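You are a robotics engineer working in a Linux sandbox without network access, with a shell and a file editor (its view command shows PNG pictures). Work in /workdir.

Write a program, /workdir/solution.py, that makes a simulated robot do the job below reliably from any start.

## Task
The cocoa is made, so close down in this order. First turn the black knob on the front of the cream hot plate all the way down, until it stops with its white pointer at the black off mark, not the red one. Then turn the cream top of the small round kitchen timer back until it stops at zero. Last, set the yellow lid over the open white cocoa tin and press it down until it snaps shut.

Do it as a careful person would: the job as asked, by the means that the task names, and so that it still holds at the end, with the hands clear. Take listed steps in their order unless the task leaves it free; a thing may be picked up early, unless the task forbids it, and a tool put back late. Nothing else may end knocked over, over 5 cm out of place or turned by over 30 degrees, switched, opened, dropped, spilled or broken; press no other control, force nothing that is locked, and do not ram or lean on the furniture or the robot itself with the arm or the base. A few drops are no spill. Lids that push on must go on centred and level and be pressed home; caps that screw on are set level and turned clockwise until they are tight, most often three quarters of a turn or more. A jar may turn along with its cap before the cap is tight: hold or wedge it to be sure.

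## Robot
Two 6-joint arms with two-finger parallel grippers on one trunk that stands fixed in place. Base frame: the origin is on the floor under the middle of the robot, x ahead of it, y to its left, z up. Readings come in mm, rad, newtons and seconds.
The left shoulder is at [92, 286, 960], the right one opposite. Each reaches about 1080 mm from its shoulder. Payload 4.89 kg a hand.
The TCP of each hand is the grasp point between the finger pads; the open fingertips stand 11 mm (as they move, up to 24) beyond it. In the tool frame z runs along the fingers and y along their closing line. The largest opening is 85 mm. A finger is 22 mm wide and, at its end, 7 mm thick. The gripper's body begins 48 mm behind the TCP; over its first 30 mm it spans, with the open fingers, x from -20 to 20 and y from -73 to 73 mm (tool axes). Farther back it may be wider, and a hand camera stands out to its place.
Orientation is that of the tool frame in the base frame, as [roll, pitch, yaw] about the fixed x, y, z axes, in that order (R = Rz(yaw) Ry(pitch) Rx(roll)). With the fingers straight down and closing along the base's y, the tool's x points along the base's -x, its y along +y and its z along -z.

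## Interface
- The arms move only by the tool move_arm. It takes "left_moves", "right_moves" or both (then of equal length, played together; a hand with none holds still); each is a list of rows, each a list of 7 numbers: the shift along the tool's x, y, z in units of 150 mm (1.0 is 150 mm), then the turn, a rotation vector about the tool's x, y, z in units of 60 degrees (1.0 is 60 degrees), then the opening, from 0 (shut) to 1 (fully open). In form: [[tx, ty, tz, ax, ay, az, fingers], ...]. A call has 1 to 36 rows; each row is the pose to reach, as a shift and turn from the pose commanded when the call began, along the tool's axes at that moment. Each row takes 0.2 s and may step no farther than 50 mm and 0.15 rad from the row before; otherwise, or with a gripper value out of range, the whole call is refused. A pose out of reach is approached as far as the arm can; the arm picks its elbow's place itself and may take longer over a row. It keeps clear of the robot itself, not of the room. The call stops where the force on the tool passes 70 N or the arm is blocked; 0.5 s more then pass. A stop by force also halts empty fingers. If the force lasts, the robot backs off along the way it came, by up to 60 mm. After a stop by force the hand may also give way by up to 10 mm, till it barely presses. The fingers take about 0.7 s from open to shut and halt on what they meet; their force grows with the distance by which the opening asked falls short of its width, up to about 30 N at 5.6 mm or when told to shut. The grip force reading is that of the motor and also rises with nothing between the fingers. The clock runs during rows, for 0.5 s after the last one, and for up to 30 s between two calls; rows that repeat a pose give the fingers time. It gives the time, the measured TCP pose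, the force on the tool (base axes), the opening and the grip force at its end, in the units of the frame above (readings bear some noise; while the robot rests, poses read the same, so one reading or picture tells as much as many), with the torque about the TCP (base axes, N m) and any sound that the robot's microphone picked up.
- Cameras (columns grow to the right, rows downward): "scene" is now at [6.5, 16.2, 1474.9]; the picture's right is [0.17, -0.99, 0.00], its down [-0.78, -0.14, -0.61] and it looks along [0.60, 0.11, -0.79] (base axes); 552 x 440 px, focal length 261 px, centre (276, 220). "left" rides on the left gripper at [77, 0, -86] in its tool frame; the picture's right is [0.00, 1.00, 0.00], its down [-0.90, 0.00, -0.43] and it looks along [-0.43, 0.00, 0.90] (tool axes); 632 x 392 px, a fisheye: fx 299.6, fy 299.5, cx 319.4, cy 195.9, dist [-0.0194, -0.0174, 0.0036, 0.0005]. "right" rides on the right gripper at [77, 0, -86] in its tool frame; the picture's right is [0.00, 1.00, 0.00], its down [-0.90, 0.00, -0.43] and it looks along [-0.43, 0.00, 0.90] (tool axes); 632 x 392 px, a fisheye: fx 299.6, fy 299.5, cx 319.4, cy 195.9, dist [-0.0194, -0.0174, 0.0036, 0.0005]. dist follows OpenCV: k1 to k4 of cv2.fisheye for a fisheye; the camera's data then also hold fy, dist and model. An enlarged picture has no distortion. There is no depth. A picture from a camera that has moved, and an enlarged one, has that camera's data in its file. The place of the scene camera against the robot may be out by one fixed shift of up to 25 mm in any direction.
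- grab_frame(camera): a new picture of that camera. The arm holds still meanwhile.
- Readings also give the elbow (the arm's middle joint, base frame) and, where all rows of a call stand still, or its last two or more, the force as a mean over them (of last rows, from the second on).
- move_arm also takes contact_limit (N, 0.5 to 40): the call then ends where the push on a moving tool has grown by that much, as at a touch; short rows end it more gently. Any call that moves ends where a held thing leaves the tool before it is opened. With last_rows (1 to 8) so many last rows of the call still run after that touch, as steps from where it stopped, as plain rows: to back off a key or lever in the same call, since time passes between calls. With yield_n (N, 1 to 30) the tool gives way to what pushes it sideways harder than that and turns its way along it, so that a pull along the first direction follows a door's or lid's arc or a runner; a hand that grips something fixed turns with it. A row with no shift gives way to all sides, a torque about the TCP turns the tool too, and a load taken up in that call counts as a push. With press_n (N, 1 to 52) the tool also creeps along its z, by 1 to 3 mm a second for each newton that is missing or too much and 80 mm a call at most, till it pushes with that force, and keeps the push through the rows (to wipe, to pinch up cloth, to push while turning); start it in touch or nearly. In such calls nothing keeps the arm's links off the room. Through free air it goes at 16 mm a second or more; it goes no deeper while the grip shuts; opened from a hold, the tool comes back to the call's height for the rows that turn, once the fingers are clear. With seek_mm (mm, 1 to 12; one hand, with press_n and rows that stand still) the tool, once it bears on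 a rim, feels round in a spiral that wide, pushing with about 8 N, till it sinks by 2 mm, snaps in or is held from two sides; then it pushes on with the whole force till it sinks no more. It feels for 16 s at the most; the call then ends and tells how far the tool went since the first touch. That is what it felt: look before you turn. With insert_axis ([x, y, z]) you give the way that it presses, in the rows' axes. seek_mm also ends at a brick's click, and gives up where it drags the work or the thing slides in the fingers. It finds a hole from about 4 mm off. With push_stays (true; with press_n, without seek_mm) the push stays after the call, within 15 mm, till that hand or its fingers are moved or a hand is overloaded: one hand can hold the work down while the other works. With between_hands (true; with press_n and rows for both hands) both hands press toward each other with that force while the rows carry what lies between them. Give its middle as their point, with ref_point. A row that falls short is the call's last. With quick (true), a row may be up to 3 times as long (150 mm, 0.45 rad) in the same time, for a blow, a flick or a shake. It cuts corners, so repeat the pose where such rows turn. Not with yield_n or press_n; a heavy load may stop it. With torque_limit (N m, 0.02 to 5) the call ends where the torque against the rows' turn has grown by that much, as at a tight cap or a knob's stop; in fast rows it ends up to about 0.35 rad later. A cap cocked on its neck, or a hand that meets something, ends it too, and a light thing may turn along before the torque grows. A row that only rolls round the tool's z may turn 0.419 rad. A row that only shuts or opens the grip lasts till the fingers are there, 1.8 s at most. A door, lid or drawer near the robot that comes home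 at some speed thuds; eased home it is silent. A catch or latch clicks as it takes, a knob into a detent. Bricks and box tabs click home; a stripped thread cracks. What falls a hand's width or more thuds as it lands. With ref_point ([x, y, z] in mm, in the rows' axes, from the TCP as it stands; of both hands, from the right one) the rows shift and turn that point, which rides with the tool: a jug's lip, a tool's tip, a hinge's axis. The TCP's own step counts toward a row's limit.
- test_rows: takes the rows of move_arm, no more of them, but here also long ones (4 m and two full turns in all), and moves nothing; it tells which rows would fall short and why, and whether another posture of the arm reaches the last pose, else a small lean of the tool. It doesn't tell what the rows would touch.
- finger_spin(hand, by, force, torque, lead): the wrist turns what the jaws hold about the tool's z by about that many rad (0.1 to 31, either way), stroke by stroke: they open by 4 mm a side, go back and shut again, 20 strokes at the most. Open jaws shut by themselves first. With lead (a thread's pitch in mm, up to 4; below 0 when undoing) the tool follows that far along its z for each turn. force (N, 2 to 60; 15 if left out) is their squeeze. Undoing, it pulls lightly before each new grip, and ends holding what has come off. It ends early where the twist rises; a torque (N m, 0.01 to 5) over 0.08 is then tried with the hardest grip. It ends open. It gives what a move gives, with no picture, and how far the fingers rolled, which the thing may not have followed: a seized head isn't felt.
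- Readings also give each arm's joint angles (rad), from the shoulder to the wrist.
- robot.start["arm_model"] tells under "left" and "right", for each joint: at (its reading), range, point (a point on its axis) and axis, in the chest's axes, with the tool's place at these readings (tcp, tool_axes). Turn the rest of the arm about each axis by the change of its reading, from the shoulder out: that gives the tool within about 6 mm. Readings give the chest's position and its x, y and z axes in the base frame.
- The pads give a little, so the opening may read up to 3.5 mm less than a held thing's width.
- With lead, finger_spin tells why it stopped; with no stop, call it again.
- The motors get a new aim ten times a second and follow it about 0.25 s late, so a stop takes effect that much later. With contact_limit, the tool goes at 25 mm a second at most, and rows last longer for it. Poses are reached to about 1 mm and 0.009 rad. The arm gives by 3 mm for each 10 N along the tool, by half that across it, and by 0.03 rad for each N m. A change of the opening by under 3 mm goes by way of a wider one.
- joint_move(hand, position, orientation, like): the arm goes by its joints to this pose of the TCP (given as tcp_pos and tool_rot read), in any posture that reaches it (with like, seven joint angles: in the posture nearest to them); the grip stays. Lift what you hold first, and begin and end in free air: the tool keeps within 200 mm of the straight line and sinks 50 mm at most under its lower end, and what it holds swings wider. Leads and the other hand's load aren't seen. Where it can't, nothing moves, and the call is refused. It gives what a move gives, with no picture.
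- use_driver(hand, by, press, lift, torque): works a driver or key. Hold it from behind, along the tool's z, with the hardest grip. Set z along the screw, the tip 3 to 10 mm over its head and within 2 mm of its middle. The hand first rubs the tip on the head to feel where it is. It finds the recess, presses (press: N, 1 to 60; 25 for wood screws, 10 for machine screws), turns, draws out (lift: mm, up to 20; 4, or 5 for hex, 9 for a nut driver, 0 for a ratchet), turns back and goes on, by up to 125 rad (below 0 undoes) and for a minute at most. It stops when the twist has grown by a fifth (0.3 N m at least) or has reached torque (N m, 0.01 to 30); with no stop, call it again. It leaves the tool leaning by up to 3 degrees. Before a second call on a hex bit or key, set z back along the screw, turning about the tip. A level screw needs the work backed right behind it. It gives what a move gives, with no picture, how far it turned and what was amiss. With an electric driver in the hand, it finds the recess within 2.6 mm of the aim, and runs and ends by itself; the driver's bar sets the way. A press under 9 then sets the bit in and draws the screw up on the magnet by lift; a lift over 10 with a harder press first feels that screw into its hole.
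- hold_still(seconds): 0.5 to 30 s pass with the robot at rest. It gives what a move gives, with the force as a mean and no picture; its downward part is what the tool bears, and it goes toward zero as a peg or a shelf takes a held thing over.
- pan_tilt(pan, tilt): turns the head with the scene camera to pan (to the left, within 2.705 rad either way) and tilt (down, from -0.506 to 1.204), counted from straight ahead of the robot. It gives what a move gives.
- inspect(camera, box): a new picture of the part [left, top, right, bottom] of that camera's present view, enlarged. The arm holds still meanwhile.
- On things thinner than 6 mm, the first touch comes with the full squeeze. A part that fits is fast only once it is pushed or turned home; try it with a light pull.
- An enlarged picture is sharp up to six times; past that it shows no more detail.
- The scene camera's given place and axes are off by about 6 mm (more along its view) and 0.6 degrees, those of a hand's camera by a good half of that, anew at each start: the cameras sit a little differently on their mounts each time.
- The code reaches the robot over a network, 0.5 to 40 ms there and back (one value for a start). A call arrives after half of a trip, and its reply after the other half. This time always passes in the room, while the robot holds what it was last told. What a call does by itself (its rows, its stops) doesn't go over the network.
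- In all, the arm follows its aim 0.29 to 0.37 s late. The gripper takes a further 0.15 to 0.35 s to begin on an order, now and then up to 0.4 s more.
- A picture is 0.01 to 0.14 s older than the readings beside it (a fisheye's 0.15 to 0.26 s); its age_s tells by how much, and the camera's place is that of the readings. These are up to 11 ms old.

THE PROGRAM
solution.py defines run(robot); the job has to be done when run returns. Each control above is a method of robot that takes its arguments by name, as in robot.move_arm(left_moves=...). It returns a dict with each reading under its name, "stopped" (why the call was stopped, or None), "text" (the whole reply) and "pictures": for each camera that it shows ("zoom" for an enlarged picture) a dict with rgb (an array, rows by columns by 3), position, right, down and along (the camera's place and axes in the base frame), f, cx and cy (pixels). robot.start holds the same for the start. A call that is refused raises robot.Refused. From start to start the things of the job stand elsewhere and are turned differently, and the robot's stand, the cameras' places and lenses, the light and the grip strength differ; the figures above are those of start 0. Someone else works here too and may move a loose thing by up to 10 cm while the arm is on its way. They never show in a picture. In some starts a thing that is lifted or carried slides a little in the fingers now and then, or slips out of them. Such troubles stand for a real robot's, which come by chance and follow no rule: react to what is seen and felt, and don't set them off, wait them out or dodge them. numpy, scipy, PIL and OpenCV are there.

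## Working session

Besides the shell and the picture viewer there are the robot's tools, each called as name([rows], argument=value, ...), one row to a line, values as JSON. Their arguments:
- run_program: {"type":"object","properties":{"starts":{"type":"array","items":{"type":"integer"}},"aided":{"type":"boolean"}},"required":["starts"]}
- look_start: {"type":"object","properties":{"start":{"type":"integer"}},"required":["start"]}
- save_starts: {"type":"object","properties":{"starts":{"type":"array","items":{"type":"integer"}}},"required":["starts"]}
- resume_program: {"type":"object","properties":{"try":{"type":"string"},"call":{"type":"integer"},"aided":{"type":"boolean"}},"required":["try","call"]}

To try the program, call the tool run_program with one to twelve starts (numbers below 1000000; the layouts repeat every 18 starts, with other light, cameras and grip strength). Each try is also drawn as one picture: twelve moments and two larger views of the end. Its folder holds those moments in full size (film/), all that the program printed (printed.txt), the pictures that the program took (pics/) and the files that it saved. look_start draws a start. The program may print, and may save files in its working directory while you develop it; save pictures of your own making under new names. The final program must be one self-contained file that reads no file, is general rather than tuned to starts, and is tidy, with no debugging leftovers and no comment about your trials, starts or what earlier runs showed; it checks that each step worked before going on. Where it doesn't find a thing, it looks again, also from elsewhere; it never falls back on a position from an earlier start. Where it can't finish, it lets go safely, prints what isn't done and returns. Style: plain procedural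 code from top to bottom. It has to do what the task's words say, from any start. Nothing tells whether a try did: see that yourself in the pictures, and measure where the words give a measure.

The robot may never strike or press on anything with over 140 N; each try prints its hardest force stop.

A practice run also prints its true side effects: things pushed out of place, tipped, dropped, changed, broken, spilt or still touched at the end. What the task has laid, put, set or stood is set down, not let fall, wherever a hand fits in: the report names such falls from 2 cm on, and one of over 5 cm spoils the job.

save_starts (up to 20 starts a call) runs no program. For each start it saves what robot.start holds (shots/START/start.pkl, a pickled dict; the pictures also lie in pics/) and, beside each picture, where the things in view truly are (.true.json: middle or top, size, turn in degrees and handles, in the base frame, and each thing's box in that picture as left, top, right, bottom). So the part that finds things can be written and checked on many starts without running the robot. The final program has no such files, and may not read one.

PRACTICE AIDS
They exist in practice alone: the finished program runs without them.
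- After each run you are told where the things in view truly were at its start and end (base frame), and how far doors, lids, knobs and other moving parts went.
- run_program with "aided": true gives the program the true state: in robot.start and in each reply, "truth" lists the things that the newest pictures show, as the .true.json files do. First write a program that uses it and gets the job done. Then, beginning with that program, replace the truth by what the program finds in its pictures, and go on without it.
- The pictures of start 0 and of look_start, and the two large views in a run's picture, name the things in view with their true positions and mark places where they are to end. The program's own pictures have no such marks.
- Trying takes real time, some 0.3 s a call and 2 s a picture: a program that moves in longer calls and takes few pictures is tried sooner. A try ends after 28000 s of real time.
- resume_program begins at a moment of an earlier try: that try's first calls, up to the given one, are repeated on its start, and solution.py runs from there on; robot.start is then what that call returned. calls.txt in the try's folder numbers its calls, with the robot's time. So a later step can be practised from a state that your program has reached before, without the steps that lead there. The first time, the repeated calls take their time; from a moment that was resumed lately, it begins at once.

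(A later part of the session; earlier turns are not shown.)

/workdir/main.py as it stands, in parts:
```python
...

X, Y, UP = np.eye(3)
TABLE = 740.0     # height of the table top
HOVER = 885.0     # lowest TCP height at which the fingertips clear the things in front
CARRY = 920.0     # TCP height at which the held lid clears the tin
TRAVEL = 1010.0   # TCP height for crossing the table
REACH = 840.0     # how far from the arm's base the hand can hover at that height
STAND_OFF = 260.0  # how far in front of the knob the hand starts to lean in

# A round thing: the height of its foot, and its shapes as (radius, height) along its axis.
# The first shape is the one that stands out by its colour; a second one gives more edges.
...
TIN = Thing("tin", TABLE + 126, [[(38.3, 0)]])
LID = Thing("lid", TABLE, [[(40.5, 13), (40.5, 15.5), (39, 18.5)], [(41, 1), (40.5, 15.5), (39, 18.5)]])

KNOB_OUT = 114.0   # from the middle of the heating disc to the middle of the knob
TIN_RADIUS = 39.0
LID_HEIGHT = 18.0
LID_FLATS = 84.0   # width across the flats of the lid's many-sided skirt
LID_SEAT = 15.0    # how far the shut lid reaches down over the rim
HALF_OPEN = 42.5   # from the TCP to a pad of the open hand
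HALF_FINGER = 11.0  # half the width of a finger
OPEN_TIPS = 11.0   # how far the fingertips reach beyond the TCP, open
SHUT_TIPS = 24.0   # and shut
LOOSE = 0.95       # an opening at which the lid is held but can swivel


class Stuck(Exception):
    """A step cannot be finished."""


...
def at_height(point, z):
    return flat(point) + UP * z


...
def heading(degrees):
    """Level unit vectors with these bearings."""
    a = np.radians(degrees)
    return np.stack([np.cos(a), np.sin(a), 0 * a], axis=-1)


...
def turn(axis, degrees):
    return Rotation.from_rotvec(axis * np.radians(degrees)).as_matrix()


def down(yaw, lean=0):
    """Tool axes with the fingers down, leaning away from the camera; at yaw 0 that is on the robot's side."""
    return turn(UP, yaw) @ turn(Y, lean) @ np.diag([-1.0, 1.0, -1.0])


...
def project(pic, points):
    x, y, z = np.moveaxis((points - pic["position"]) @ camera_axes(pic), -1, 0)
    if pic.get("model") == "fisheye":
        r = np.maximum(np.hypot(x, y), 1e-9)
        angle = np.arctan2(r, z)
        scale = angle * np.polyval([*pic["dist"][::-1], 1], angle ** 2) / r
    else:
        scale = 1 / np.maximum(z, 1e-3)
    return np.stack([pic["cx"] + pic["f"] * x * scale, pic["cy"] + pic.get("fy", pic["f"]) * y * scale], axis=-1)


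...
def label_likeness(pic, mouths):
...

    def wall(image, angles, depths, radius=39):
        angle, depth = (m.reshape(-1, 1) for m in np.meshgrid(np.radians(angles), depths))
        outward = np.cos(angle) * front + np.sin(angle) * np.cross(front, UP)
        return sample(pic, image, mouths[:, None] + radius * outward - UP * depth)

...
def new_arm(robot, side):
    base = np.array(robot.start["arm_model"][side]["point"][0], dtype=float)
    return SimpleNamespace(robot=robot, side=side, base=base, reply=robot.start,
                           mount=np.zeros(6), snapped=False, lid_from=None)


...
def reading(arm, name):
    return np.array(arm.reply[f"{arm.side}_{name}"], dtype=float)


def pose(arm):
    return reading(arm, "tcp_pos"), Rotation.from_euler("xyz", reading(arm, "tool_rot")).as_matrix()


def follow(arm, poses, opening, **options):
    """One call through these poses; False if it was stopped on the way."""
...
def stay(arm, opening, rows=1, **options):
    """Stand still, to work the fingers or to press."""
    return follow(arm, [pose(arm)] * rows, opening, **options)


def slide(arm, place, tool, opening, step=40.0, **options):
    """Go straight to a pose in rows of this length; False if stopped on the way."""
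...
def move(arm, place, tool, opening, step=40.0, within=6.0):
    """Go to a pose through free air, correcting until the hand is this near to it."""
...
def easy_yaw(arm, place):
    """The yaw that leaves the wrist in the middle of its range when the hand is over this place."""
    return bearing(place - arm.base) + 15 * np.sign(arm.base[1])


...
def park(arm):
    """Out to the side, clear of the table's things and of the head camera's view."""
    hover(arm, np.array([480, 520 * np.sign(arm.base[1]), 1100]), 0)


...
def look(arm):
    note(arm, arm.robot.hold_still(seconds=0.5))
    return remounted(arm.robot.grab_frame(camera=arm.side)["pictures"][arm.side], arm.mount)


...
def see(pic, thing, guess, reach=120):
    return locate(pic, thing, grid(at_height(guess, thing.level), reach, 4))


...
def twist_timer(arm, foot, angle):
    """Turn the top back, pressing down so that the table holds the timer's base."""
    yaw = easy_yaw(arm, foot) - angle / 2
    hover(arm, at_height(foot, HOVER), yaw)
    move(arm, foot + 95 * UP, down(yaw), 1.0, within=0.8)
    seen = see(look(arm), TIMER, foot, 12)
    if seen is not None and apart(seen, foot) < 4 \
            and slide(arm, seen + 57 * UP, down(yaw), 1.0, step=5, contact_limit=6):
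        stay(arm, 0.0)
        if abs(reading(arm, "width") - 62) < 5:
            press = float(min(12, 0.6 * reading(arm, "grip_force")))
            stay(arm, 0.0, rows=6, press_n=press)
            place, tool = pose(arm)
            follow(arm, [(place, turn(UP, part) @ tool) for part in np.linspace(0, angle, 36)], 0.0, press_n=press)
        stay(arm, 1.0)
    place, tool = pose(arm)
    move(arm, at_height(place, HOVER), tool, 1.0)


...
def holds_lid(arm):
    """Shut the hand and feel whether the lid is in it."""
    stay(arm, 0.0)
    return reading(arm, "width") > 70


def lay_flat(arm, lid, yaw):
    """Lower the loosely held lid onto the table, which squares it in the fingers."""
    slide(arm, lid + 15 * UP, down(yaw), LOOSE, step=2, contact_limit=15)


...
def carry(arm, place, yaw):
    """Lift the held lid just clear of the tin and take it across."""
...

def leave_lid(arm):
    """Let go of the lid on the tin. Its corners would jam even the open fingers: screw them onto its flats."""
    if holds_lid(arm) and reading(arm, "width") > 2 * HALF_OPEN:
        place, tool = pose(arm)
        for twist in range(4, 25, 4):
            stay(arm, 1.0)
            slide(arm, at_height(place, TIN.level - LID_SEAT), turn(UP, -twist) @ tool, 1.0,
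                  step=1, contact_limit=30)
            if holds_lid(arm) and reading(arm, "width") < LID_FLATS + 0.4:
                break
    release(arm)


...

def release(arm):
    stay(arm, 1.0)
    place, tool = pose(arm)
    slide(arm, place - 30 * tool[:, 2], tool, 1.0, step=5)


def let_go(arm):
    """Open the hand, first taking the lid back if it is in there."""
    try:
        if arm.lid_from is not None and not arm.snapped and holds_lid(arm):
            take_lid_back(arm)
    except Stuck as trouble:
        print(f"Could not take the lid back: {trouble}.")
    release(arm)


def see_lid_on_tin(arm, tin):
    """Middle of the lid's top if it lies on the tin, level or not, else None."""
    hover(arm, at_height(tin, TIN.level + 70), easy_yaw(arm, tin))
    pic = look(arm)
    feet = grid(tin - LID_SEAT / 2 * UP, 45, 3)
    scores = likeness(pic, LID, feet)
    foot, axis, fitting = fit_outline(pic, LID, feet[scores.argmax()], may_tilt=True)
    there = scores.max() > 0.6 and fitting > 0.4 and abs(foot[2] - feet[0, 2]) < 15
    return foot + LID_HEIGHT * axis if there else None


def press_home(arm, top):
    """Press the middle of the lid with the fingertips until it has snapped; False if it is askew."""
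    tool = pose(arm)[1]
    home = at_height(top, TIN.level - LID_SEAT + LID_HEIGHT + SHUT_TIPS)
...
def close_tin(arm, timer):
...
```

resume_program(try="052_start103", call=174, aided=true)

```text
start 103: the program ran to its end; ended at 506 s after 118 calls; force stops 0; side effects: cocoa tin/cap is still touched; picture: runs/056_start103/film.png
truly, at the start (base frame, mm): hot plate dial middle [976.0, -210.0, 772.0], turned to -70.0 degrees (shut -170.0, open 0.0); dial middle [448.0, -214.0, 788.0], turned to 89.3 degrees (shut 0.0, open 355.0); cocoa tin middle [429.0, 108.0, 803.0], turned -124.0 degrees; frother whisk middle [675.0, -230.0, 753.0], turned to -0.0 degrees (shut 0.0, open 360.0); steel measuring spoon middle [687.0, 117.0, 743.0], turned 75.0 degrees; lid middle [520.0, -30.0, 749.0], turned -90.0 degrees; frother switch middle [675.0, -110.0, 769.0], slid to 0.0 (shut 0.0, open 8.0); kitchen timer middle [448.0, -214.0, 757.0], turned 95.0 degrees; battery milk frother middle [675.0, -99.0, 753.0], turned -90.0 degrees; teaspoon middle [745.0, 10.0, 747.0], turned -80.0 degrees; trivet middle [850.0, -265.0, 747.0], turned -90.0 degrees; tall tumbler middle [860.0, 140.0, 798.0], turned -90.0 degrees; espresso cup middle [830.0, 30.0, 768.0], turned -120.0 degrees
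truly, at the end (base frame, mm): hot plate dial middle [977.0, -209.0, 772.0], turned to -170.0 degrees (shut -170.0, open 0.0); dial middle [450.0, -215.0, 788.0], turned to 0.0 degrees (shut 0.0, open 355.0); cocoa tin middle [416.0, 76.0, 803.0], turned -126.0 degrees; lid middle [416.0, 76.0, 860.0], turned 143.0 degrees; steel measuring spoon middle [687.0, 117.0, 743.0], turned 75.0 degrees; kitchen timer middle [450.0, -215.0, 757.0], turned 101.0 degrees; battery milk frother middle [675.0, -99.0, 753.0], turned -90.0 degrees; frother switch middle [675.0, -110.0, 769.0], slid to 0.0 (shut 0.0, open 8.0); teaspoon middle [745.0, 10.0, 747.0], turned -80.0 degrees; frother whisk middle [675.0, -230.0, 753.0], turned to -0.0 degrees (shut 0.0, open 360.0); espresso cup middle [830.0, 30.0, 768.0], turned -120.0 degrees
truly, parts that move: hot plate dial turns from -170 (shut) to 0 (open) degrees: -70 at the start, -170 to -70 on the way, -170 at the end; dial turns from 0 (shut) to 355 (open) degrees: 89.3 at the start, 0 to 89.3 on the way, 0 at the end; frother whisk turns from 0 (shut) to 360 (open) degrees: -0 at the start, -0 to -0 on the way, -0 at the end; frother switch slides from 0 (shut) to 8 (open) mm: 0 at the start, 0 to 0 on the way, 0 at the end
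(1.5, 0) [427.1 101.9 884.3] 85.4 [ 0.1 -0.8 -0.4] [[[427.0, 102.0, 803.0], 0]]
[427.7 102.7 860.7]
(5, 0) [427.7 101.4 883.6] 85.2 [ 0.2 -0.2 -0.8] [[[426.0, 101.0, 803.0], 0]]
(5, 0.5) [425.1  98.2 883.4] 85.3 [-0.1 -1.   0. ] [[[425.0, 98.0, 803.0], 0]]
(5, -0.5) [424.2  94.7 882.2] 85.1 [0.7 0.3 0.6] [[[424.0, 95.0, 803.0], 0]]
(5, 1) [423.4  94.3 882.2] 85.5 [-0.9  0.3  0. ] [[[423.0, 93.0, 803.0], 0]]
(5, -1) [422.2  90.7 881.8] 85.5 [-0.4 -0.4  1.6] [[[422.0, 91.0, 803.0], 0]]
(1.5, 1) [420.8  90.5 883.4] 85.1 [-0.1  0.8  0. ] [[[421.0, 89.0, 803.0], 0]]
(1.5, -1) [419.4  86.2 883.2] 85.2 [ 0.  -1.1 -0.4] [[[419.0, 85.0, 803.0], 0]]
(5, 2) [419.4  83.1 881.9] 85.3 [ 0.1 -0.8 -0.1] [[[418.0, 83.0, 803.0], 0]]
(5, -2) [417.3  79.9 883.1] 85.3 [ 0.6 -0.5  0. ] [[[418.0, 82.0, 803.0], 0]]
(1.5, 2) [416.6  81.4 882.5] 85.2 [ 0.  -0.2  0.3] [[[417.0, 79.0, 803.0], 0]]
(1.5, -2) [416.9  76.4 882.4] 85.3 [-0.2 -0.3 -0.4] [[[416.0, 78.0, 803.0], 0]]
```

```bash
cd /workdir && python - <<'EOF'
s = open('main.py').read()
old = s[s.index('def leave_lid(arm):'):s.index('def let_go(arm):')]
new = '''def release(arm):
    """Open the hand and draw it back, slowly, for the open fingers may still brush the lid."""
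    stay(arm, 1.0)
    place, tool = pose(arm)
    slide(arm, place - 35 * tool[:, 2], tool, 1.0, step=1.5)


def leave_lid(arm):
    """Let go of the lid on the tin. Its corners would jam even the open hand, so turn to its flats."""
    if holds_lid(arm) and reading(arm, "width") > 2 * HALF_OPEN:
        place, tool = pose(arm)
        place = at_height(place, TIN.level - LID_SEAT)
        for twist in range(4, 25, 4):
            stay(arm, 1.0)
            slide(arm, place, turn(UP, -twist) @ tool, 1.0, step=1, contact_limit=30)
            if holds_lid(arm) and reading(arm, "width") < LID_FLATS + 0.4:
                break
    release(arm)


def take_lid_back(arm):
    """Lay the held lid on the table where it was picked up."""
    lid, yaw = arm.lid_from
    if np.linalg.norm(pose(arm)[0] - lid) > 70:
        carry(arm, lid, yaw)
        move(arm, lid + 60 * UP, down(yaw), 0.0, step=15)
    lay_flat(arm, lid, yaw)


'''
s = s.replace(old, new)

old = s[s.index('X, Y, UP = np.eye(3)'):s.index('# A round thing:')]
new = '''X, Y, UP = np.eye(3)
TABLE = 740.0       # height of the table top
HOVER = 885.0       # lowest TCP height at which the fingertips clear the things in front
CARRY = 920.0       # TCP height at which the held lid clears the tin
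TRAVEL = 1010.0     # TCP height for crossing the table
REACH = 840.0       # how far from the arm's base the hand can hover at that height
STAND_OFF = 260.0   # how far in front of the knob the hand starts to lean in

'''
s = s.replace(old, new)
old = s[s.index('KNOB_OUT = 114.0'):s.index('class Stuck')]
new = '''KNOB_OUT = 114.0    # from the middle of the heating disc to the middle of the knob
TIN_RADIUS = 39.0
LID_HEIGHT = 18.0
LID_FLATS = 84.0    # width across the flats of the lid's many-sided skirt
LID_SEAT = 15.0     # how far the shut lid reaches down over the rim
HALF_OPEN = 42.5    # from the TCP to a pad of the open hand
HALF_FINGER = 11.0  # half the width of a finger
OPEN_TIPS = 11.0    # how far the fingertips reach beyond the TCP, open
SHUT_TIPS = 24.0    # and shut
LOOSE = 0.95        # an opening at which the lid is held but can swivel


'''
s = s.replace(old, new)
s = s.replace("def wall(image, angles, depths, radius=39):", "def wall(image, angles, depths, radius=TIN_RADIUS):")
s = s.replace('''    return np.stack([pic["cx"] + pic["f"] * x * scale, pic["cy"] + pic.get("fy", pic["f"]) * y * scale], axis=-1)''',
'''    fx, fy = pic["f"], pic.get("fy", pic["f"])
    return np.stack([pic["cx"] + fx * x * scale, pic["cy"] + fy * y * scale], axis=-1)''')
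s = s.replace('''            follow(arm, [(place, turn(UP, part) @ tool) for part in np.linspace(0, angle, 36)], 0.0, press_n=press)''',
'''            poses = [(place, turn(UP, part) @ tool) for part in np.linspace(0, angle, 36)]
            follow(arm, poses, 0.0, press_n=press)''')
open('main.py','w').write(s)
EOF
awk 'length > 108 {print FILENAME": "FNR": "length}' main.py; python - <<'EOF'
import ast,re
s=open('/workdir/main.py').read()
t=ast.parse(s)
names=[n.name for n in t.body if isinstance(n,(ast.FunctionDef,ast.ClassDef))]+[x.id for n in t.body if isinstance(n,ast.Assign) for x in n.targets if isinstance(x,ast.Name)]
for n in t.body:
    if isinstance(n,(ast.Import,ast.ImportFrom)): names+=[a.asname or a.name for a in n.names]
print([n for n in names if len(re.findall(r'\b'+n+r'\b',s))<2])
for f in [n for n in ast.walk(t) if isinstance(n,ast.FunctionDef)]:
    st={x.id for x in ast.walk(f) if isinstance(x,ast.Name) and isinstance(x.ctx,ast.Store)}|{a.arg for a in f.args.args}
    ld={x.id for x in ast.walk(f) if isinstance(x,ast.Name) and isinstance(x.ctx,ast.Load)}
    if st-ld-{'_'}: print(f.name, st-ld)
EOF
cat main.py tail.py > solution.py
```

```text
main.py: 95: 110
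['run']
```

run_program(starts=[109,110,111,112,113,114,115,116,117])

```text
start 109: the program ran to its end; ended at 297 s after 192 calls; force stops 0; side effects: none; picture: runs/057_start109/film.png
truly, at the start (base frame, mm): hot plate dial middle [976.0, -110.0, 772.0], turned to -70.0 degrees (shut -170.0, open 0.0); dial middle [482.0, -120.0, 788.0], turned to 89.1 degrees (shut 0.0, open 355.0); cocoa tin middle [429.0, 422.0, 803.0], turned -123.0 degrees; steel measuring spoon middle [687.0, 217.0, 743.0], turned 75.0 degrees; coffee funnel basket middle [892.0, 654.0, 800.0], turned -33.0 degrees; tall tumbler middle [860.0, 240.0, 798.0], turned -90.0 degrees; wooden grounds cup middle [887.0, 651.0, 778.0], turned -70.0 degrees; jar lid middle [881.0, 758.0, 863.0], turned 8.0 degrees; moka pot lid middle [1010.0, 390.0, 836.0], turned to -0.0 degrees (shut 0.0, open 112.0); kitchen scale tare button middle [794.0, -725.0, 929.0], slid to -0.0 (shut 0.0, open 2.0); striped tea towel middle [934.0, 629.0, 741.0]; coffee bean jar middle [881.0, 758.0, 805.0], turned 8.0 degrees
truly, at the end (base frame, mm): hot plate dial middle [976.0, -111.0, 772.0], turned to -170.0 degrees (shut -170.0, open 0.0); dial middle [482.0, -121.0, 788.0], turned to 0.0 degrees (shut 0.0, open 355.0); cocoa tin middle [431.0, 418.0, 803.0], turned -125.0 degrees; lid middle [431.0, 418.0, 860.0], turned -64.0 degrees
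truly, parts that move: hot plate dial turns from -170 (shut) to 0 (open) degrees: -70 at the start, -170 to -69.8 on the way, -170 at the end; dial turns from 0 (shut) to 355 (open) degrees: 89.1 at the start, -0 to 89.1 on the way, 0 at the end; moka pot lid turns from 0 (shut) to 112 (open) degrees: -0 at the start, -0 to -0 on the way, -0 at the end; kitchen scale tare button slides from 0 (shut) to 2 (open) mm: -0 at the start, -0 to -0 on the way, -0 at the end; frother whisk turns from 0 (shut) to 360 (open) degrees: -0 at the start, -0 to -0 on the way, -0 at the end; frother switch slides from 0 (shut) to 8 (open) mm: 0 at the start, 0 to 0 on the way, 0 at the end
Done: turn the hot plate off
Done: turn the timer back to zero
Done: snap the lid onto the tin

start 110: the program ran to its end; ended at 293 s after 184 calls; force stops 0; side effects: none; picture: runs/057_start110/film.png
truly, at the start (base frame, mm): hot plate dial middle [1026.0, -160.0, 772.0], turned to -70.0 degrees (shut -170.0, open 0.0); dial middle [492.0, -247.0, 788.0], turned to 89.2 degrees (shut 0.0, open 355.0); cocoa tin middle [620.0, 239.0, 803.0], turned -160.0 degrees; steel measuring spoon middle [737.0, 167.0, 743.0], turned 75.0 degrees; tall tumbler middle [910.0, 190.0, 798.0], turned -90.0 degrees; frother whisk middle [725.0, -180.0, 753.0], turned to -0.0 degrees (shut 0.0, open 360.0); kitchen timer middle [492.0, -247.0, 757.0], turned 25.0 degrees; espresso cup middle [880.0, 80.0, 768.0], turned -120.0 degrees; teaspoon middle [795.0, 60.0, 747.0], turned -80.0 degrees; lid middle [570.0, 20.0, 749.0], turned -90.0 degrees; frother switch middle [725.0, -60.0, 769.0], slid to 0.0 (shut 0.0, open 8.0); trivet middle [900.0, -215.0, 747.0], turned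 -90.0 degrees; moka pot lid middle [1060.0, 340.0, 836.0], turned to -0.0 degrees (shut 0.0, open 112.0); battery milk frother middle [725.0, -49.0, 753.0], turned -90.0 degrees; moka pot top middle [1050.0, 323.0, 787.0], turned 60.0 degrees
truly, at the end (base frame, mm): hot plate dial middle [1026.0, -160.0, 772.0], turned to -170.0 degrees (shut -170.0, open 0.0); dial middle [493.0, -246.0, 788.0], turned to 0.0 degrees (shut 0.0, open 355.0); cocoa tin middle [620.0, 233.0, 803.0], turned -160.0 degrees; lid middle [620.0, 233.0, 860.0], turned -81.0 degrees; kitchen timer middle [493.0, -246.0, 757.0], turned 31.0 degrees
truly, parts that move: hot plate dial turns from -170 (shut) to 0 (open) degrees: -70 at the start, -170 to -70 on the way, -170 at the end; dial turns from 0 (shut) to 355 (open) degrees: 89.2 at the start, -0 to 89.2 on the way, 0 at the end; frother whisk turns from 0 (shut) to 360 (open) degrees: -0 at the start, -0 to -0 on the way, -0 at the end; frother switch slides from 0 (shut) to 8 (open) mm: 0 at the start, 0 to 0 on the way, 0 at the end; moka pot lid turns from 0 (shut) to 112 (open) degrees: -0 at the start, -0 to -0 on the way, -0 at the end
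Done: turn the hot plate off
Done: turn the timer back to zero
Done: snap the lid onto the tin

start 111: the program ran to its end; ended at 289 s after 188 calls; force stops 0; side effects: none; picture: runs/057_start111/film.png
truly, at the start (base frame, mm): hot plate dial middle [976.0, -210.0, 772.0], turned to -70.0 degrees (shut -170.0, open 0.0); dial middle [534.0, -202.0, 788.0], turned to 89.2 degrees (shut 0.0, open 355.0); cocoa tin middle [412.0, -58.0, 803.0], turned -8.0 degrees; lid middle [520.0, -30.0, 749.0], turned -90.0 degrees; steel measuring spoon middle [687.0, 118.0, 743.0], turned 75.0 degrees; frother switch middle [675.0, -110.0, 769.0], slid to 0.0 (shut 0.0, open 8.0); battery milk frother middle [675.0, -99.0, 753.0], turned -90.0 degrees; teaspoon middle [745.0, 10.0, 747.0], turned -80.0 degrees; frother whisk middle [675.0, -230.0, 753.0], turned to -0.0 degrees (shut 0.0, open 360.0); kitchen timer middle [534.0, -202.0, 757.0], turned -118.0 degrees; espresso cup middle [830.0, 30.0, 768.0], turned -120.0 degrees; tall tumbler middle [860.0, 140.0, 798.0], turned -90.0 degrees; steel milk jug middle [860.0, -100.0, 795.0], turned -130.0 degrees
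truly, at the end (base frame, mm): dial middle [535.0, -202.0, 788.0], turned to 0.0 degrees (shut 0.0, open 355.0); cocoa tin middle [409.0, -63.0, 803.0], turned -4.0 degrees
truly, parts that move: hot plate dial turns from -170 (shut) to 0 (open) degrees: -70 at the start, -170 to -69.7 on the way, -170 at the end; dial turns from 0 (shut) to 355 (open) degrees: 89.2 at the start, -0 to 89.2 on the way, 0 at the end; frother switch slides from 0 (shut) to 8 (open) mm: 0 at the start, 0 to 0 on the way, 0 at the end; frother whisk turns from 0 (shut) to 360 (open) degrees: -0 at the start, -0 to -0 on the way, -0 at the end
Done: turn the hot plate off
Done: turn the timer back to zero
Done: snap the lid onto the tin

start 112: the program ran to its end; ended at 289 s after 186 calls; force stops 0; side effects: none; picture: runs/057_start112/film.png
truly, at the start (base frame, mm): hot plate dial middle [1026.0, -160.0, 772.0], turned to -70.0 degrees (shut -170.0, open 0.0); dial middle [489.0, -89.0, 788.0], turned to 89.3 degrees (shut 0.0, open 355.0); cocoa tin middle [588.0, 245.0, 803.0], turned -104.0 degrees; kitchen timer middle [489.0, -89.0, 757.0], turned 170.0 degrees; frother whisk middle [725.0, -180.0, 753.0], turned to -0.0 degrees (shut 0.0, open 360.0); lid middle [570.0, 20.0, 749.0], turned -90.0 degrees; frother switch middle [725.0, -60.0, 769.0], slid to 0.0 (shut 0.0, open 8.0); steel measuring spoon middle [737.0, 168.0, 743.0], turned 75.0 degrees; battery milk frother middle [725.0, -49.0, 753.0], turned -90.0 degrees
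truly, at the end (base frame, mm): dial middle [490.0, -90.0, 788.0], turned to -0.0 degrees (shut 0.0, open 355.0); cocoa tin middle [588.0, 241.0, 803.0], turned -105.0 degrees; lid middle [588.0, 241.0, 860.0], turned 8.0 degrees
truly, parts that move: hot plate dial turns from -170 (shut) to 0 (open) degrees: -70 at the start, -170 to -69.4 on the way, -170 at the end; dial turns from 0 (shut) to 355 (open) degrees: 89.3 at the start, -0 to 89.3 on the way, -0 at the end; frother whisk turns from 0 (shut) to 360 (open) degrees: -0 at the start, -0 to -0 on the way, -0 at the end; frother switch slides from 0 (shut) to 8 (open) mm: 0 at the start, 0 to 0 on the way, 0 at the end; moka pot lid turns from 0 (shut) to 112 (open) degrees: -0 at the start, -0 to -0 on the way, -0 at the end
Done: turn the hot plate off
Done: turn the timer back to zero
Done: snap the lid onto the tin

start 113: the program ran to its end; ended at 297 s after 197 calls; force stops 0; side effects: none; picture: runs/057_start113/film.png
truly, at the start (base frame, mm): hot plate dial middle [1026.0, -160.0, 772.0], turned to -70.0 degrees (shut -170.0, open 0.0); dial middle [720.0, -288.0, 788.0], turned to 89.3 degrees (shut 0.0, open 355.0); cocoa tin middle [512.0, 133.0, 803.0], turned -178.0 degrees; kitchen timer middle [720.0, -288.0, 757.0], turned -149.0 degrees; frother whisk middle [725.0, -180.0, 753.0], turned to -0.0 degrees (shut 0.0, open 360.0); lid middle [570.0, 20.0, 749.0], turned -90.0 degrees; steel measuring spoon middle [737.0, 168.0, 743.0], turned 75.0 degrees; frother switch middle [725.0, -60.0, 769.0], slid to 0.0 (shut 0.0, open 8.0); trivet middle [900.0, -215.0, 747.0], turned -90.0 degrees; battery milk frother middle [725.0, -49.0, 753.0], turned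 -90.0 degrees
truly, at the end (base frame, mm): dial middle [721.0, -287.0, 788.0], turned to 0.0 degrees (shut 0.0, open 355.0); cocoa tin middle [511.0, 126.0, 803.0], turned -176.0 degrees
truly, parts that move: hot plate dial turns from -170 (shut) to 0 (open) degrees: -70 at the start, -170 to -70 on the way, -170 at the end; dial turns from 0 (shut) to 355 (open) degrees: 89.3 at the start, -0 to 89.3 on the way, 0 at the end; frother whisk turns from 0 (shut) to 360 (open) degrees: -0 at the start, -0 to -0 on the way, -0 at the end; frother switch slides from 0 (shut) to 8 (open) mm: 0 at the start, 0 to 0 on the way, 0 at the end
Done: turn the hot plate off
Done: turn the timer back to zero
Done: snap the lid onto the tin

start 114: the program ran to its end; ended at 290 s after 192 calls; force stops 0; side effects: none; picture: runs/057_start114/film.png
truly, at the start (base frame, mm): hot plate dial middle [926.0, -110.0, 772.0], turned to -70.0 degrees (shut -170.0, open 0.0); dial middle [604.0, -220.0, 788.0], turned to 89.3 degrees (shut 0.0, open 355.0); cocoa tin middle [473.0, 449.0, 803.0], turned -6.0 degrees; kitchen timer middle [604.0, -220.0, 757.0], turned -176.0 degrees; frother whisk middle [625.0, -130.0, 753.0], turned to -0.0 degrees (shut 0.0, open 360.0); frother switch middle [625.0, -10.0, 769.0], slid to 0.0 (shut 0.0, open 8.0); steel measuring spoon middle [637.0, 217.0, 743.0], turned 75.0 degrees; battery milk frother middle [625.0, 1.0, 753.0], turned -90.0 degrees; tall tumbler middle [810.0, 240.0, 798.0], turned -90.0 degrees; lid middle [470.0, 70.0, 749.0], turned -90.0 degrees; trivet middle [800.0, -165.0, 747.0], turned -90.0 degrees; espresso cup middle [780.0, 130.0, 768.0], turned -120.0 degrees; teaspoon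 middle [695.0, 110.0, 747.0], turned -80.0 degrees; steel milk jug middle [810.0, 0.0, 795.0], turned -130.0 degrees
truly, at the end (base frame, mm): dial middle [606.0, -217.0, 788.0], turned to 0.1 degrees (shut 0.0, open 355.0); cocoa tin middle [475.0, 444.0, 803.0], turned -10.0 degrees; lid middle [475.0, 444.0, 860.0], turned -57.0 degrees; kitchen scale middle [830.0, -670.0, 919.0], turned -90.0 degrees
truly, parts that move: hot plate dial turns from -170 (shut) to 0 (open) degrees: -70 at the start, -170 to -70 on the way, -170 at the end; dial turns from 0 (shut) to 355 (open) degrees: 89.3 at the start, -0 to 89.3 on the way, 0.1 at the end; frother whisk turns from 0 (shut) to 360 (open) degrees: -0 at the start, -0 to -0 on the way, -0 at the end; frother switch slides from 0 (shut) to 8 (open) mm: 0 at the start, 0 to 0 on the way, 0 at the end; kitchen scale tare button slides from 0 (shut) to 2 (open) mm: -0 at the start, -0 to -0 on the way, -0 at the end; moka pot lid turns from 0 (shut) to 112 (open) degrees: -0 at the start, -0 to -0 on the way, -0 at the end
Done: turn the hot plate off
Done: turn the timer back to zero
Done: snap the lid onto the tin

start 115: the program ran to its end; ended at 305 s after 202 calls; force stops 0; side effects: none; picture: runs/057_start115/film.png
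truly, at the start (base frame, mm): hot plate dial middle [926.0, -160.0, 772.0], turned to -70.0 degrees (shut -170.0, open 0.0); dial middle [632.0, -253.0, 788.0], turned to 89.2 degrees (shut 0.0, open 355.0); cocoa tin middle [355.0, 214.0, 803.0], turned -92.0 degrees; kitchen timer middle [632.0, -253.0, 757.0], turned 49.0 degrees; frother whisk middle [625.0, -180.0, 753.0], turned to -0.0 degrees (shut 0.0, open 360.0); tall tumbler middle [810.0, 190.0, 798.0], turned -90.0 degrees; frother switch middle [625.0, -60.0, 769.0], slid to 0.0 (shut 0.0, open 8.0); trivet middle [800.0, -215.0, 747.0], turned -90.0 degrees; steel measuring spoon middle [637.0, 167.0, 743.0], turned 75.0 degrees; battery milk frother middle [625.0, -49.0, 753.0], turned -90.0 degrees; moka pot lid middle [960.0, 340.0, 836.0], turned to -0.0 degrees (shut 0.0, open 112.0); moka pot top middle [950.0, 323.0, 787.0], turned 60.0 degrees; steel milk jug middle [810.0, -50.0, 795.0], turned -130.0 degrees; espresso cup middle [780.0, 80.0, 768.0], turned -120.0 degrees; coffee funnel basket middle [842.0, 604.0, 800.0], turned -33.0 degrees; teaspoon middle [695.0, 60.0, 747.0], turned -80.0 degrees
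truly, at the end (base frame, mm): dial middle [633.0, -253.0, 788.0], turned to 0.0 degrees (shut 0.0, open 355.0); cocoa tin middle [354.0, 208.0, 803.0], turned -94.0 degrees; lid middle [354.0, 208.0, 860.0], turned -98.0 degrees; kitchen scale middle [830.0, -720.0, 919.0], turned -90.0 degrees
truly, parts that move: hot plate dial turns from -170 (shut) to 0 (open) degrees: -70 at the start, -170 to -69.5 on the way, -170 at the end; dial turns from 0 (shut) to 355 (open) degrees: 89.2 at the start, -0 to 89.2 on the way, 0 at the end; frother whisk turns from 0 (shut) to 360 (open) degrees: -0 at the start, -0 to -0 on the way, -0 at the end; frother switch slides from 0 (shut) to 8 (open) mm: 0 at the start, 0 to 0 on the way, 0 at the end; moka pot lid turns from 0 (shut) to 112 (open) degrees: -0 at the start, -0 to -0 on the way, -0 at the end; kitchen scale tare button slides from 0 (shut) to 2 (open) mm: -0 at the start, -0 to -0 on the way, -0 at the end
Done: turn the hot plate off
Done: turn the timer back to zero
Done: snap the lid onto the tin

start 116: the program ran to its end; ended at 312 s after 209 calls; force stops 0; side effects: none; picture: runs/057_start116/film.png
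truly, at the start (base frame, mm): dial middle [533.0, -128.0, 788.0], turned to 89.3 degrees (shut 0.0, open 355.0); cocoa tin middle [624.0, 431.0, 803.0], turned -142.0 degrees; kitchen timer middle [533.0, -128.0, 757.0], turned 114.0 degrees; lid middle [570.0, 20.0, 749.0], turned -90.0 degrees; frother switch middle [725.0, -60.0, 769.0], slid to 0.0 (shut 0.0, open 8.0); frother whisk middle [725.0, -180.0, 753.0], turned to -0.0 degrees (shut 0.0, open 360.0); battery milk frother middle [725.0, -49.0, 753.0], turned -90.0 degrees; steel measuring spoon middle [737.0, 167.0, 743.0], turned 75.0 degrees; teaspoon middle [795.0, 60.0, 747.0], turned -80.0 degrees; tall tumbler middle [910.0, 190.0, 798.0], turned -90.0 degrees; espresso cup middle [880.0, 80.0, 768.0], turned -120.0 degrees; steel milk jug middle [910.0, -50.0, 795.0], turned -130.0 degrees; trivet middle [900.0, -215.0, 747.0], turned -90.0 degrees
truly, at the end (base frame, mm): hot plate dial middle [1026.0, -161.0, 772.0], turned to -170.0 degrees (shut -170.0, open 0.0); dial middle [534.0, -128.0, 788.0], turned to 0.0 degrees (shut 0.0, open 355.0); cocoa tin middle [625.0, 426.0, 803.0], turned -143.0 degrees; lid middle [625.0, 426.0, 860.0], turned -18.0 degrees
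truly, parts that move: dial turns from 0 (shut) to 355 (open) degrees: 89.3 at the start, -0 to 89.3 on the way, 0 at the end; frother switch slides from 0 (shut) to 8 (open) mm: 0 at the start, 0 to 0 on the way, 0 at the end; frother whisk turns from 0 (shut) to 360 (open) degrees: -0 at the start, -0 to -0 on the way, -0 at the end; hot plate dial turns from -170 (shut) to 0 (open) degrees: -70 at the start, -170 to -69.6 on the way, -170 at the end; moka pot lid turns from 0 (shut) to 112 (open) degrees: -0 at the start, -0 to -0 on the way, -0 at the end
Done: turn the hot plate off
Done: turn the timer back to zero
Done: snap the lid onto the tin

start 117: the program ran to its end; ended at 305 s after 192 calls; force stops 0; side effects: none; picture: runs/057_start117/film.png
truly, at the start (base frame, mm): hot plate dial middle [1026.0, -160.0, 772.0], turned to -70.0 degrees (shut -170.0, open 0.0); dial middle [639.0, -220.0, 788.0], turned to 89.2 degrees (shut 0.0, open 355.0); cocoa tin middle [628.0, 237.0, 803.0], turned -95.0 degrees; kitchen timer middle [639.0, -220.0, 757.0], turned 134.0 degrees; frother whisk middle [725.0, -180.0, 753.0], turned to -0.0 degrees (shut 0.0, open 360.0); frother switch middle [725.0, -60.0, 769.0], slid to 0.0 (shut 0.0, open 8.0); trivet middle [900.0, -215.0, 747.0], turned -90.0 degrees; lid middle [570.0, 20.0, 749.0], turned -90.0 degrees; battery milk frother middle [725.0, -49.0, 753.0], turned -90.0 degrees; steel measuring spoon middle [737.0, 167.0, 743.0], turned 75.0 degrees; steel milk jug middle [910.0, -50.0, 795.0], turned -130.0 degrees; teaspoon middle [795.0, 60.0, 747.0], turned -80.0 degrees
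truly, at the end (base frame, mm): dial middle [641.0, -220.0, 788.0], turned to 0.0 degrees (shut 0.0, open 355.0); cocoa tin middle [628.0, 231.0, 803.0], turned -95.0 degrees; lid middle [628.0, 231.0, 860.0], turned -81.0 degrees
truly, parts that move: hot plate dial turns from -170 (shut) to 0 (open) degrees: -70 at the start, -170 to -69.7 on the way, -170 at the end; dial turns from 0 (shut) to 355 (open) degrees: 89.2 at the start, -0 to 89.2 on the way, 0 at the end; frother whisk turns from 0 (shut) to 360 (open) degrees: -0 at the start, -0 to -0 on the way, -0 at the end; frother switch slides from 0 (shut) to 8 (open) mm: 0 at the start, 0 to 0 on the way, 0 at the end; moka pot lid turns from 0 (shut) to 112 (open) degrees: -0 at the start, -0 to -0 on the way, -0 at the end
Done: turn the hot plate off
Done: turn the timer back to zero
Done: snap the lid onto the tin
```

```bash
cd /workdir && for r in runs/057* runs/052_start103; do echo -n "$(basename $r): snaps=$(grep -c 'heard=.*snap' $r/trace.txt) "; grep -o "heard=.*" $r/trace.txt | sort | uniq -c | grep -v None | tr -s ' \n' ' '; grep "press_n': [234]5" $r/trace.txt | tail -1 | grep -o "tcp \[[^]]*\]" | tr '\n' ' '; grep -c DROP\\\|"held thing" $r/trace.txt; done; ls runs/057_start111/film | tail -4
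python - <<'EOF'
from PIL import Image
ims=[Image.open(f'/workdir/runs/057_start{n}/film.png').crop((60,600,580,1000)) for n in (111,113)]
m=Image.new('RGB',(1040,400)); [m.paste(i,(520*k,0)) for k,i in enumerate(ims)]; m.save('/workdir/tmp/m.png')
EOF
```

```text
057_start109: snaps=1  1 heard=snap tcp [431.2 418.1 893. ] 0
057_start110: snaps=1  1 heard=snap tcp [618.2 233.1 892.9] 0
057_start111: snaps=1  1 heard=snap tcp [408.1 -64.3 892.8] 0
057_start112: snaps=1  1 heard=snap tcp [586.2 240.2 892.8] 0
057_start113: snaps=1  1 heard=snap tcp [509.6 126.1 892.7] 0
057_start114: snaps=1  1 heard=snap tcp [476.3 444.9 892.9] 0
057_start115: snaps=1  1 heard=snap tcp [352.1 208.8 892.8] 0
057_start116: snaps=1  1 heard=snap tcp [624.2 426.6 892.7] 0
057_start117: snaps=1  1 heard=snap tcp [627.  229.2 892.9] 0
052_start103: snaps=1  1 heard=snap tcp [418.7  83.  891.9] 0
08_185s.png
09_210s.png
10_259s.png
11_289s.png
```

View /workdir/tmp/m.png

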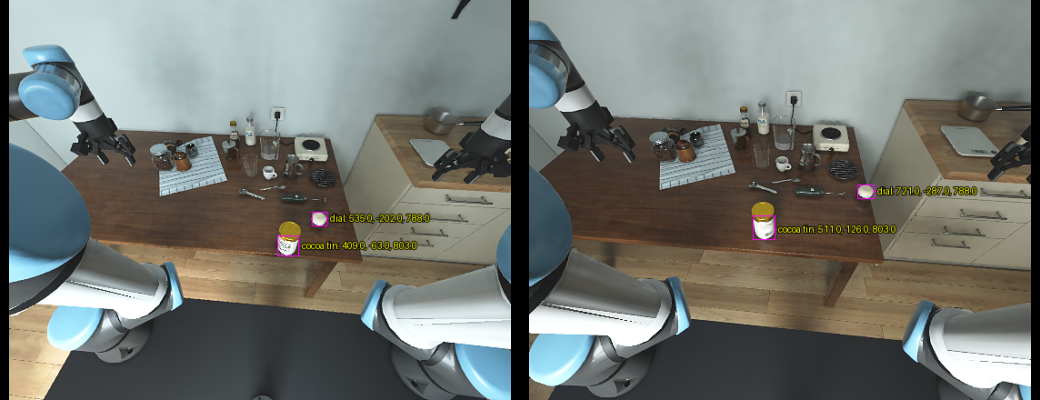

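```bash
cd /workdir && python - <<'EOF'
s = open('main.py').read()
s = s.replace('''"""Tool axes with the fingers down, leaning away from the camera; at yaw 0 that is on the robot's side."""''',
 '''"""Tool axes with the fingers down, leaning away from the camera, which at yaw 0 is nearest the robot."""''')
s = s.replace('''"""Tool axes with the fingers down, leaning away from the camera, which at yaw 0 is nearest the robot."""''',
 '''"""Tool axes, fingers down and leaning away from the camera. At yaw 0 that is on the robot's side."""''')
open('main.py','w').write(s)
EOF
cat > tmp/moved.py <<'EOF'

def run(robot):
    robot.start.setdefault("arm_model", {"left": {"point": [[60, 420, 0]]}})
    arm = new_arm(robot, "left")
    arm.mount = np.array([2.26173787698472, 3.6319443554578044, -0.06414982360692605, -0.0036533307955483726, 0.0015753679241803376, 0.0005316842321377437])
    tin = np.array([623.6, 431.6, 866.])
    arm.lid_from = np.array([570, 20, 740.]), -20
    for a in range(0, 360, 45):
        stale = tin + 100 * heading(a)
        yaw = easy_yaw(arm, stale)
        carry(arm, stale + 55 * heading(yaw), yaw)
        print(a, see(look(arm), TIN, stale))
    let_go(arm)
    park(arm)
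    globals()["calibrate"] = lambda arm, thing: tin + 100 * heading(180)
    real_find = find
    first = [True]
    def stale_find(arm, thing, last=None):
        foot = real_find(arm, thing, last)
        if thing is LID and first.pop() if first else False:
            return foot + 100 * heading(100)
        return foot
    globals()["find"] = stale_find
    close_tin(arm, np.array([533, -129, 740.]))
    park(arm)
EOF
cat main.py tail.py tmp/moved.py > solution.py
```

```text
(no output)
```

resume_program(try="028_start62", call=194)

```text
start 62: the program ran to its end; ended at 472 s after 131 calls; force stops 0; side effects: none; picture: runs/058_start62/film.png
truly, at the start (base frame, mm): dial middle [533.0, -128.0, 788.0], turned to 89.3 degrees (shut 0.0, open 355.0); cocoa tin middle [624.0, 431.0, 803.0], turned -142.0 degrees; kitchen timer middle [533.0, -128.0, 757.0], turned 114.0 degrees; frother whisk middle [725.0, -180.0, 753.0], turned to -0.0 degrees (shut 0.0, open 360.0); frother switch middle [725.0, -60.0, 769.0], slid to 0.0 (shut 0.0, open 8.0); lid middle [570.0, 20.0, 749.0], turned -90.0 degrees; battery milk frother middle [725.0, -49.0, 753.0], turned -90.0 degrees; steel measuring spoon middle [737.0, 167.0, 743.0], turned 75.0 degrees
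truly, at the end (base frame, mm): dial middle [533.0, -129.0, 788.0], turned to 0.0 degrees (shut 0.0, open 355.0); cocoa tin middle [626.0, 426.0, 803.0], turned -139.0 degrees; lid middle [626.0, 426.0, 860.0], turned 27.0 degrees
truly, parts that move: dial turns from 0 (shut) to 355 (open) degrees: 89.3 at the start, -0 to 89.3 on the way, 0 at the end; frother whisk turns from 0 (shut) to 360 (open) degrees: -0 at the start, -0 to -0 on the way, -0 at the end; frother switch slides from 0 (shut) to 8 (open) mm: 0 at the start, 0 to 0 on the way, 0 at the end; moka pot lid turns from 0 (shut) to 112 (open) degrees: -0 at the start, -0 to -0 on the way, -0 at the end
0 None
45 None
90 None
135 [623.5 431.6 866. ]
180 None
225 None
270 [623.8 431.5 866. ]
315 None
Trying again because the lid is not where it was seen.
```

```bash
cd /workdir && cp main.py solution.py && cp main.py tmp/main_v5.py && python -c "import ast;ast.parse(open('solution.py').read())" && grep -n "open(\|truth\|trace\|aided\|time\.\|import " solution.py; grep -n "#" solution.py | cut -c1-130 | sed -n 1,40p
```

```text
7:from collections import namedtuple
8:from types import SimpleNamespace
10:import cv2
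11:import numpy as np
12:from scipy.ndimage import gaussian_filter1d, grey_closing, median_filter
13:from scipy.optimize import least_squares
14:from scipy.spatial.transform import Rotation
17:TABLE = 740.0       # height of the table top
18:HOVER = 885.0       # lowest TCP height at which the fingertips clear the things in front
19:CARRY = 920.0       # TCP height at which the held lid clears the tin
20:TRAVEL = 1010.0     # TCP height for crossing the table
21:REACH = 840.0       # how far from the arm's base the hand can hover at that height
22:STAND_OFF = 260.0   # how far in front of the knob the hand starts to lean in
24:# A round thing: the height of its foot, and its shapes as (radius, height) along its axis.
25:# The first shape is the one that stands out by its colour; a second one gives more edges.
33:KNOB_OUT = 114.0    # from the middle of the heating disc to the middle of the knob
36:LID_FLATS = 84.0    # width across the flats of the lid's many-sided skirt
37:LID_SEAT = 15.0     # how far the shut lid reaches down over the rim
38:HALF_OPEN = 42.5    # from the TCP to a pad of the open hand
39:HALF_FINGER = 11.0  # half the width of a finger
40:OPEN_TIPS = 11.0    # how far the fingertips reach beyond the TCP, open
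41:SHUT_TIPS = 24.0    # and shut
42:LOOSE = 0.95        # an opening at which the lid is held but can swivel
49:# ---------------------------------------------------------------- geometry
109:# ---------------------------------------------------------------- pictures
224:    order = 2 if thing is TIN else 1  # the tin's rim is a bright line; other outlines are steps
286:# ---------------------------------------------------------------- moving
380:# ---------------------------------------------------------------- finding things
454:# ---------------------------------------------------------------- the hot plate
559:# ---------------------------------------------------------------- the timer
581:    # The scale has a narrow 0, wide numerals at 10, 20, 40 and 50 minutes, and none at 30.
626:# ---------------------------------------------------------------- the lid
877:        wedged = attempt > 0 and holds_lid(arm)  # the lid can stick even between the open fingers
895:# ---------------------------------------------------------------- the job
```

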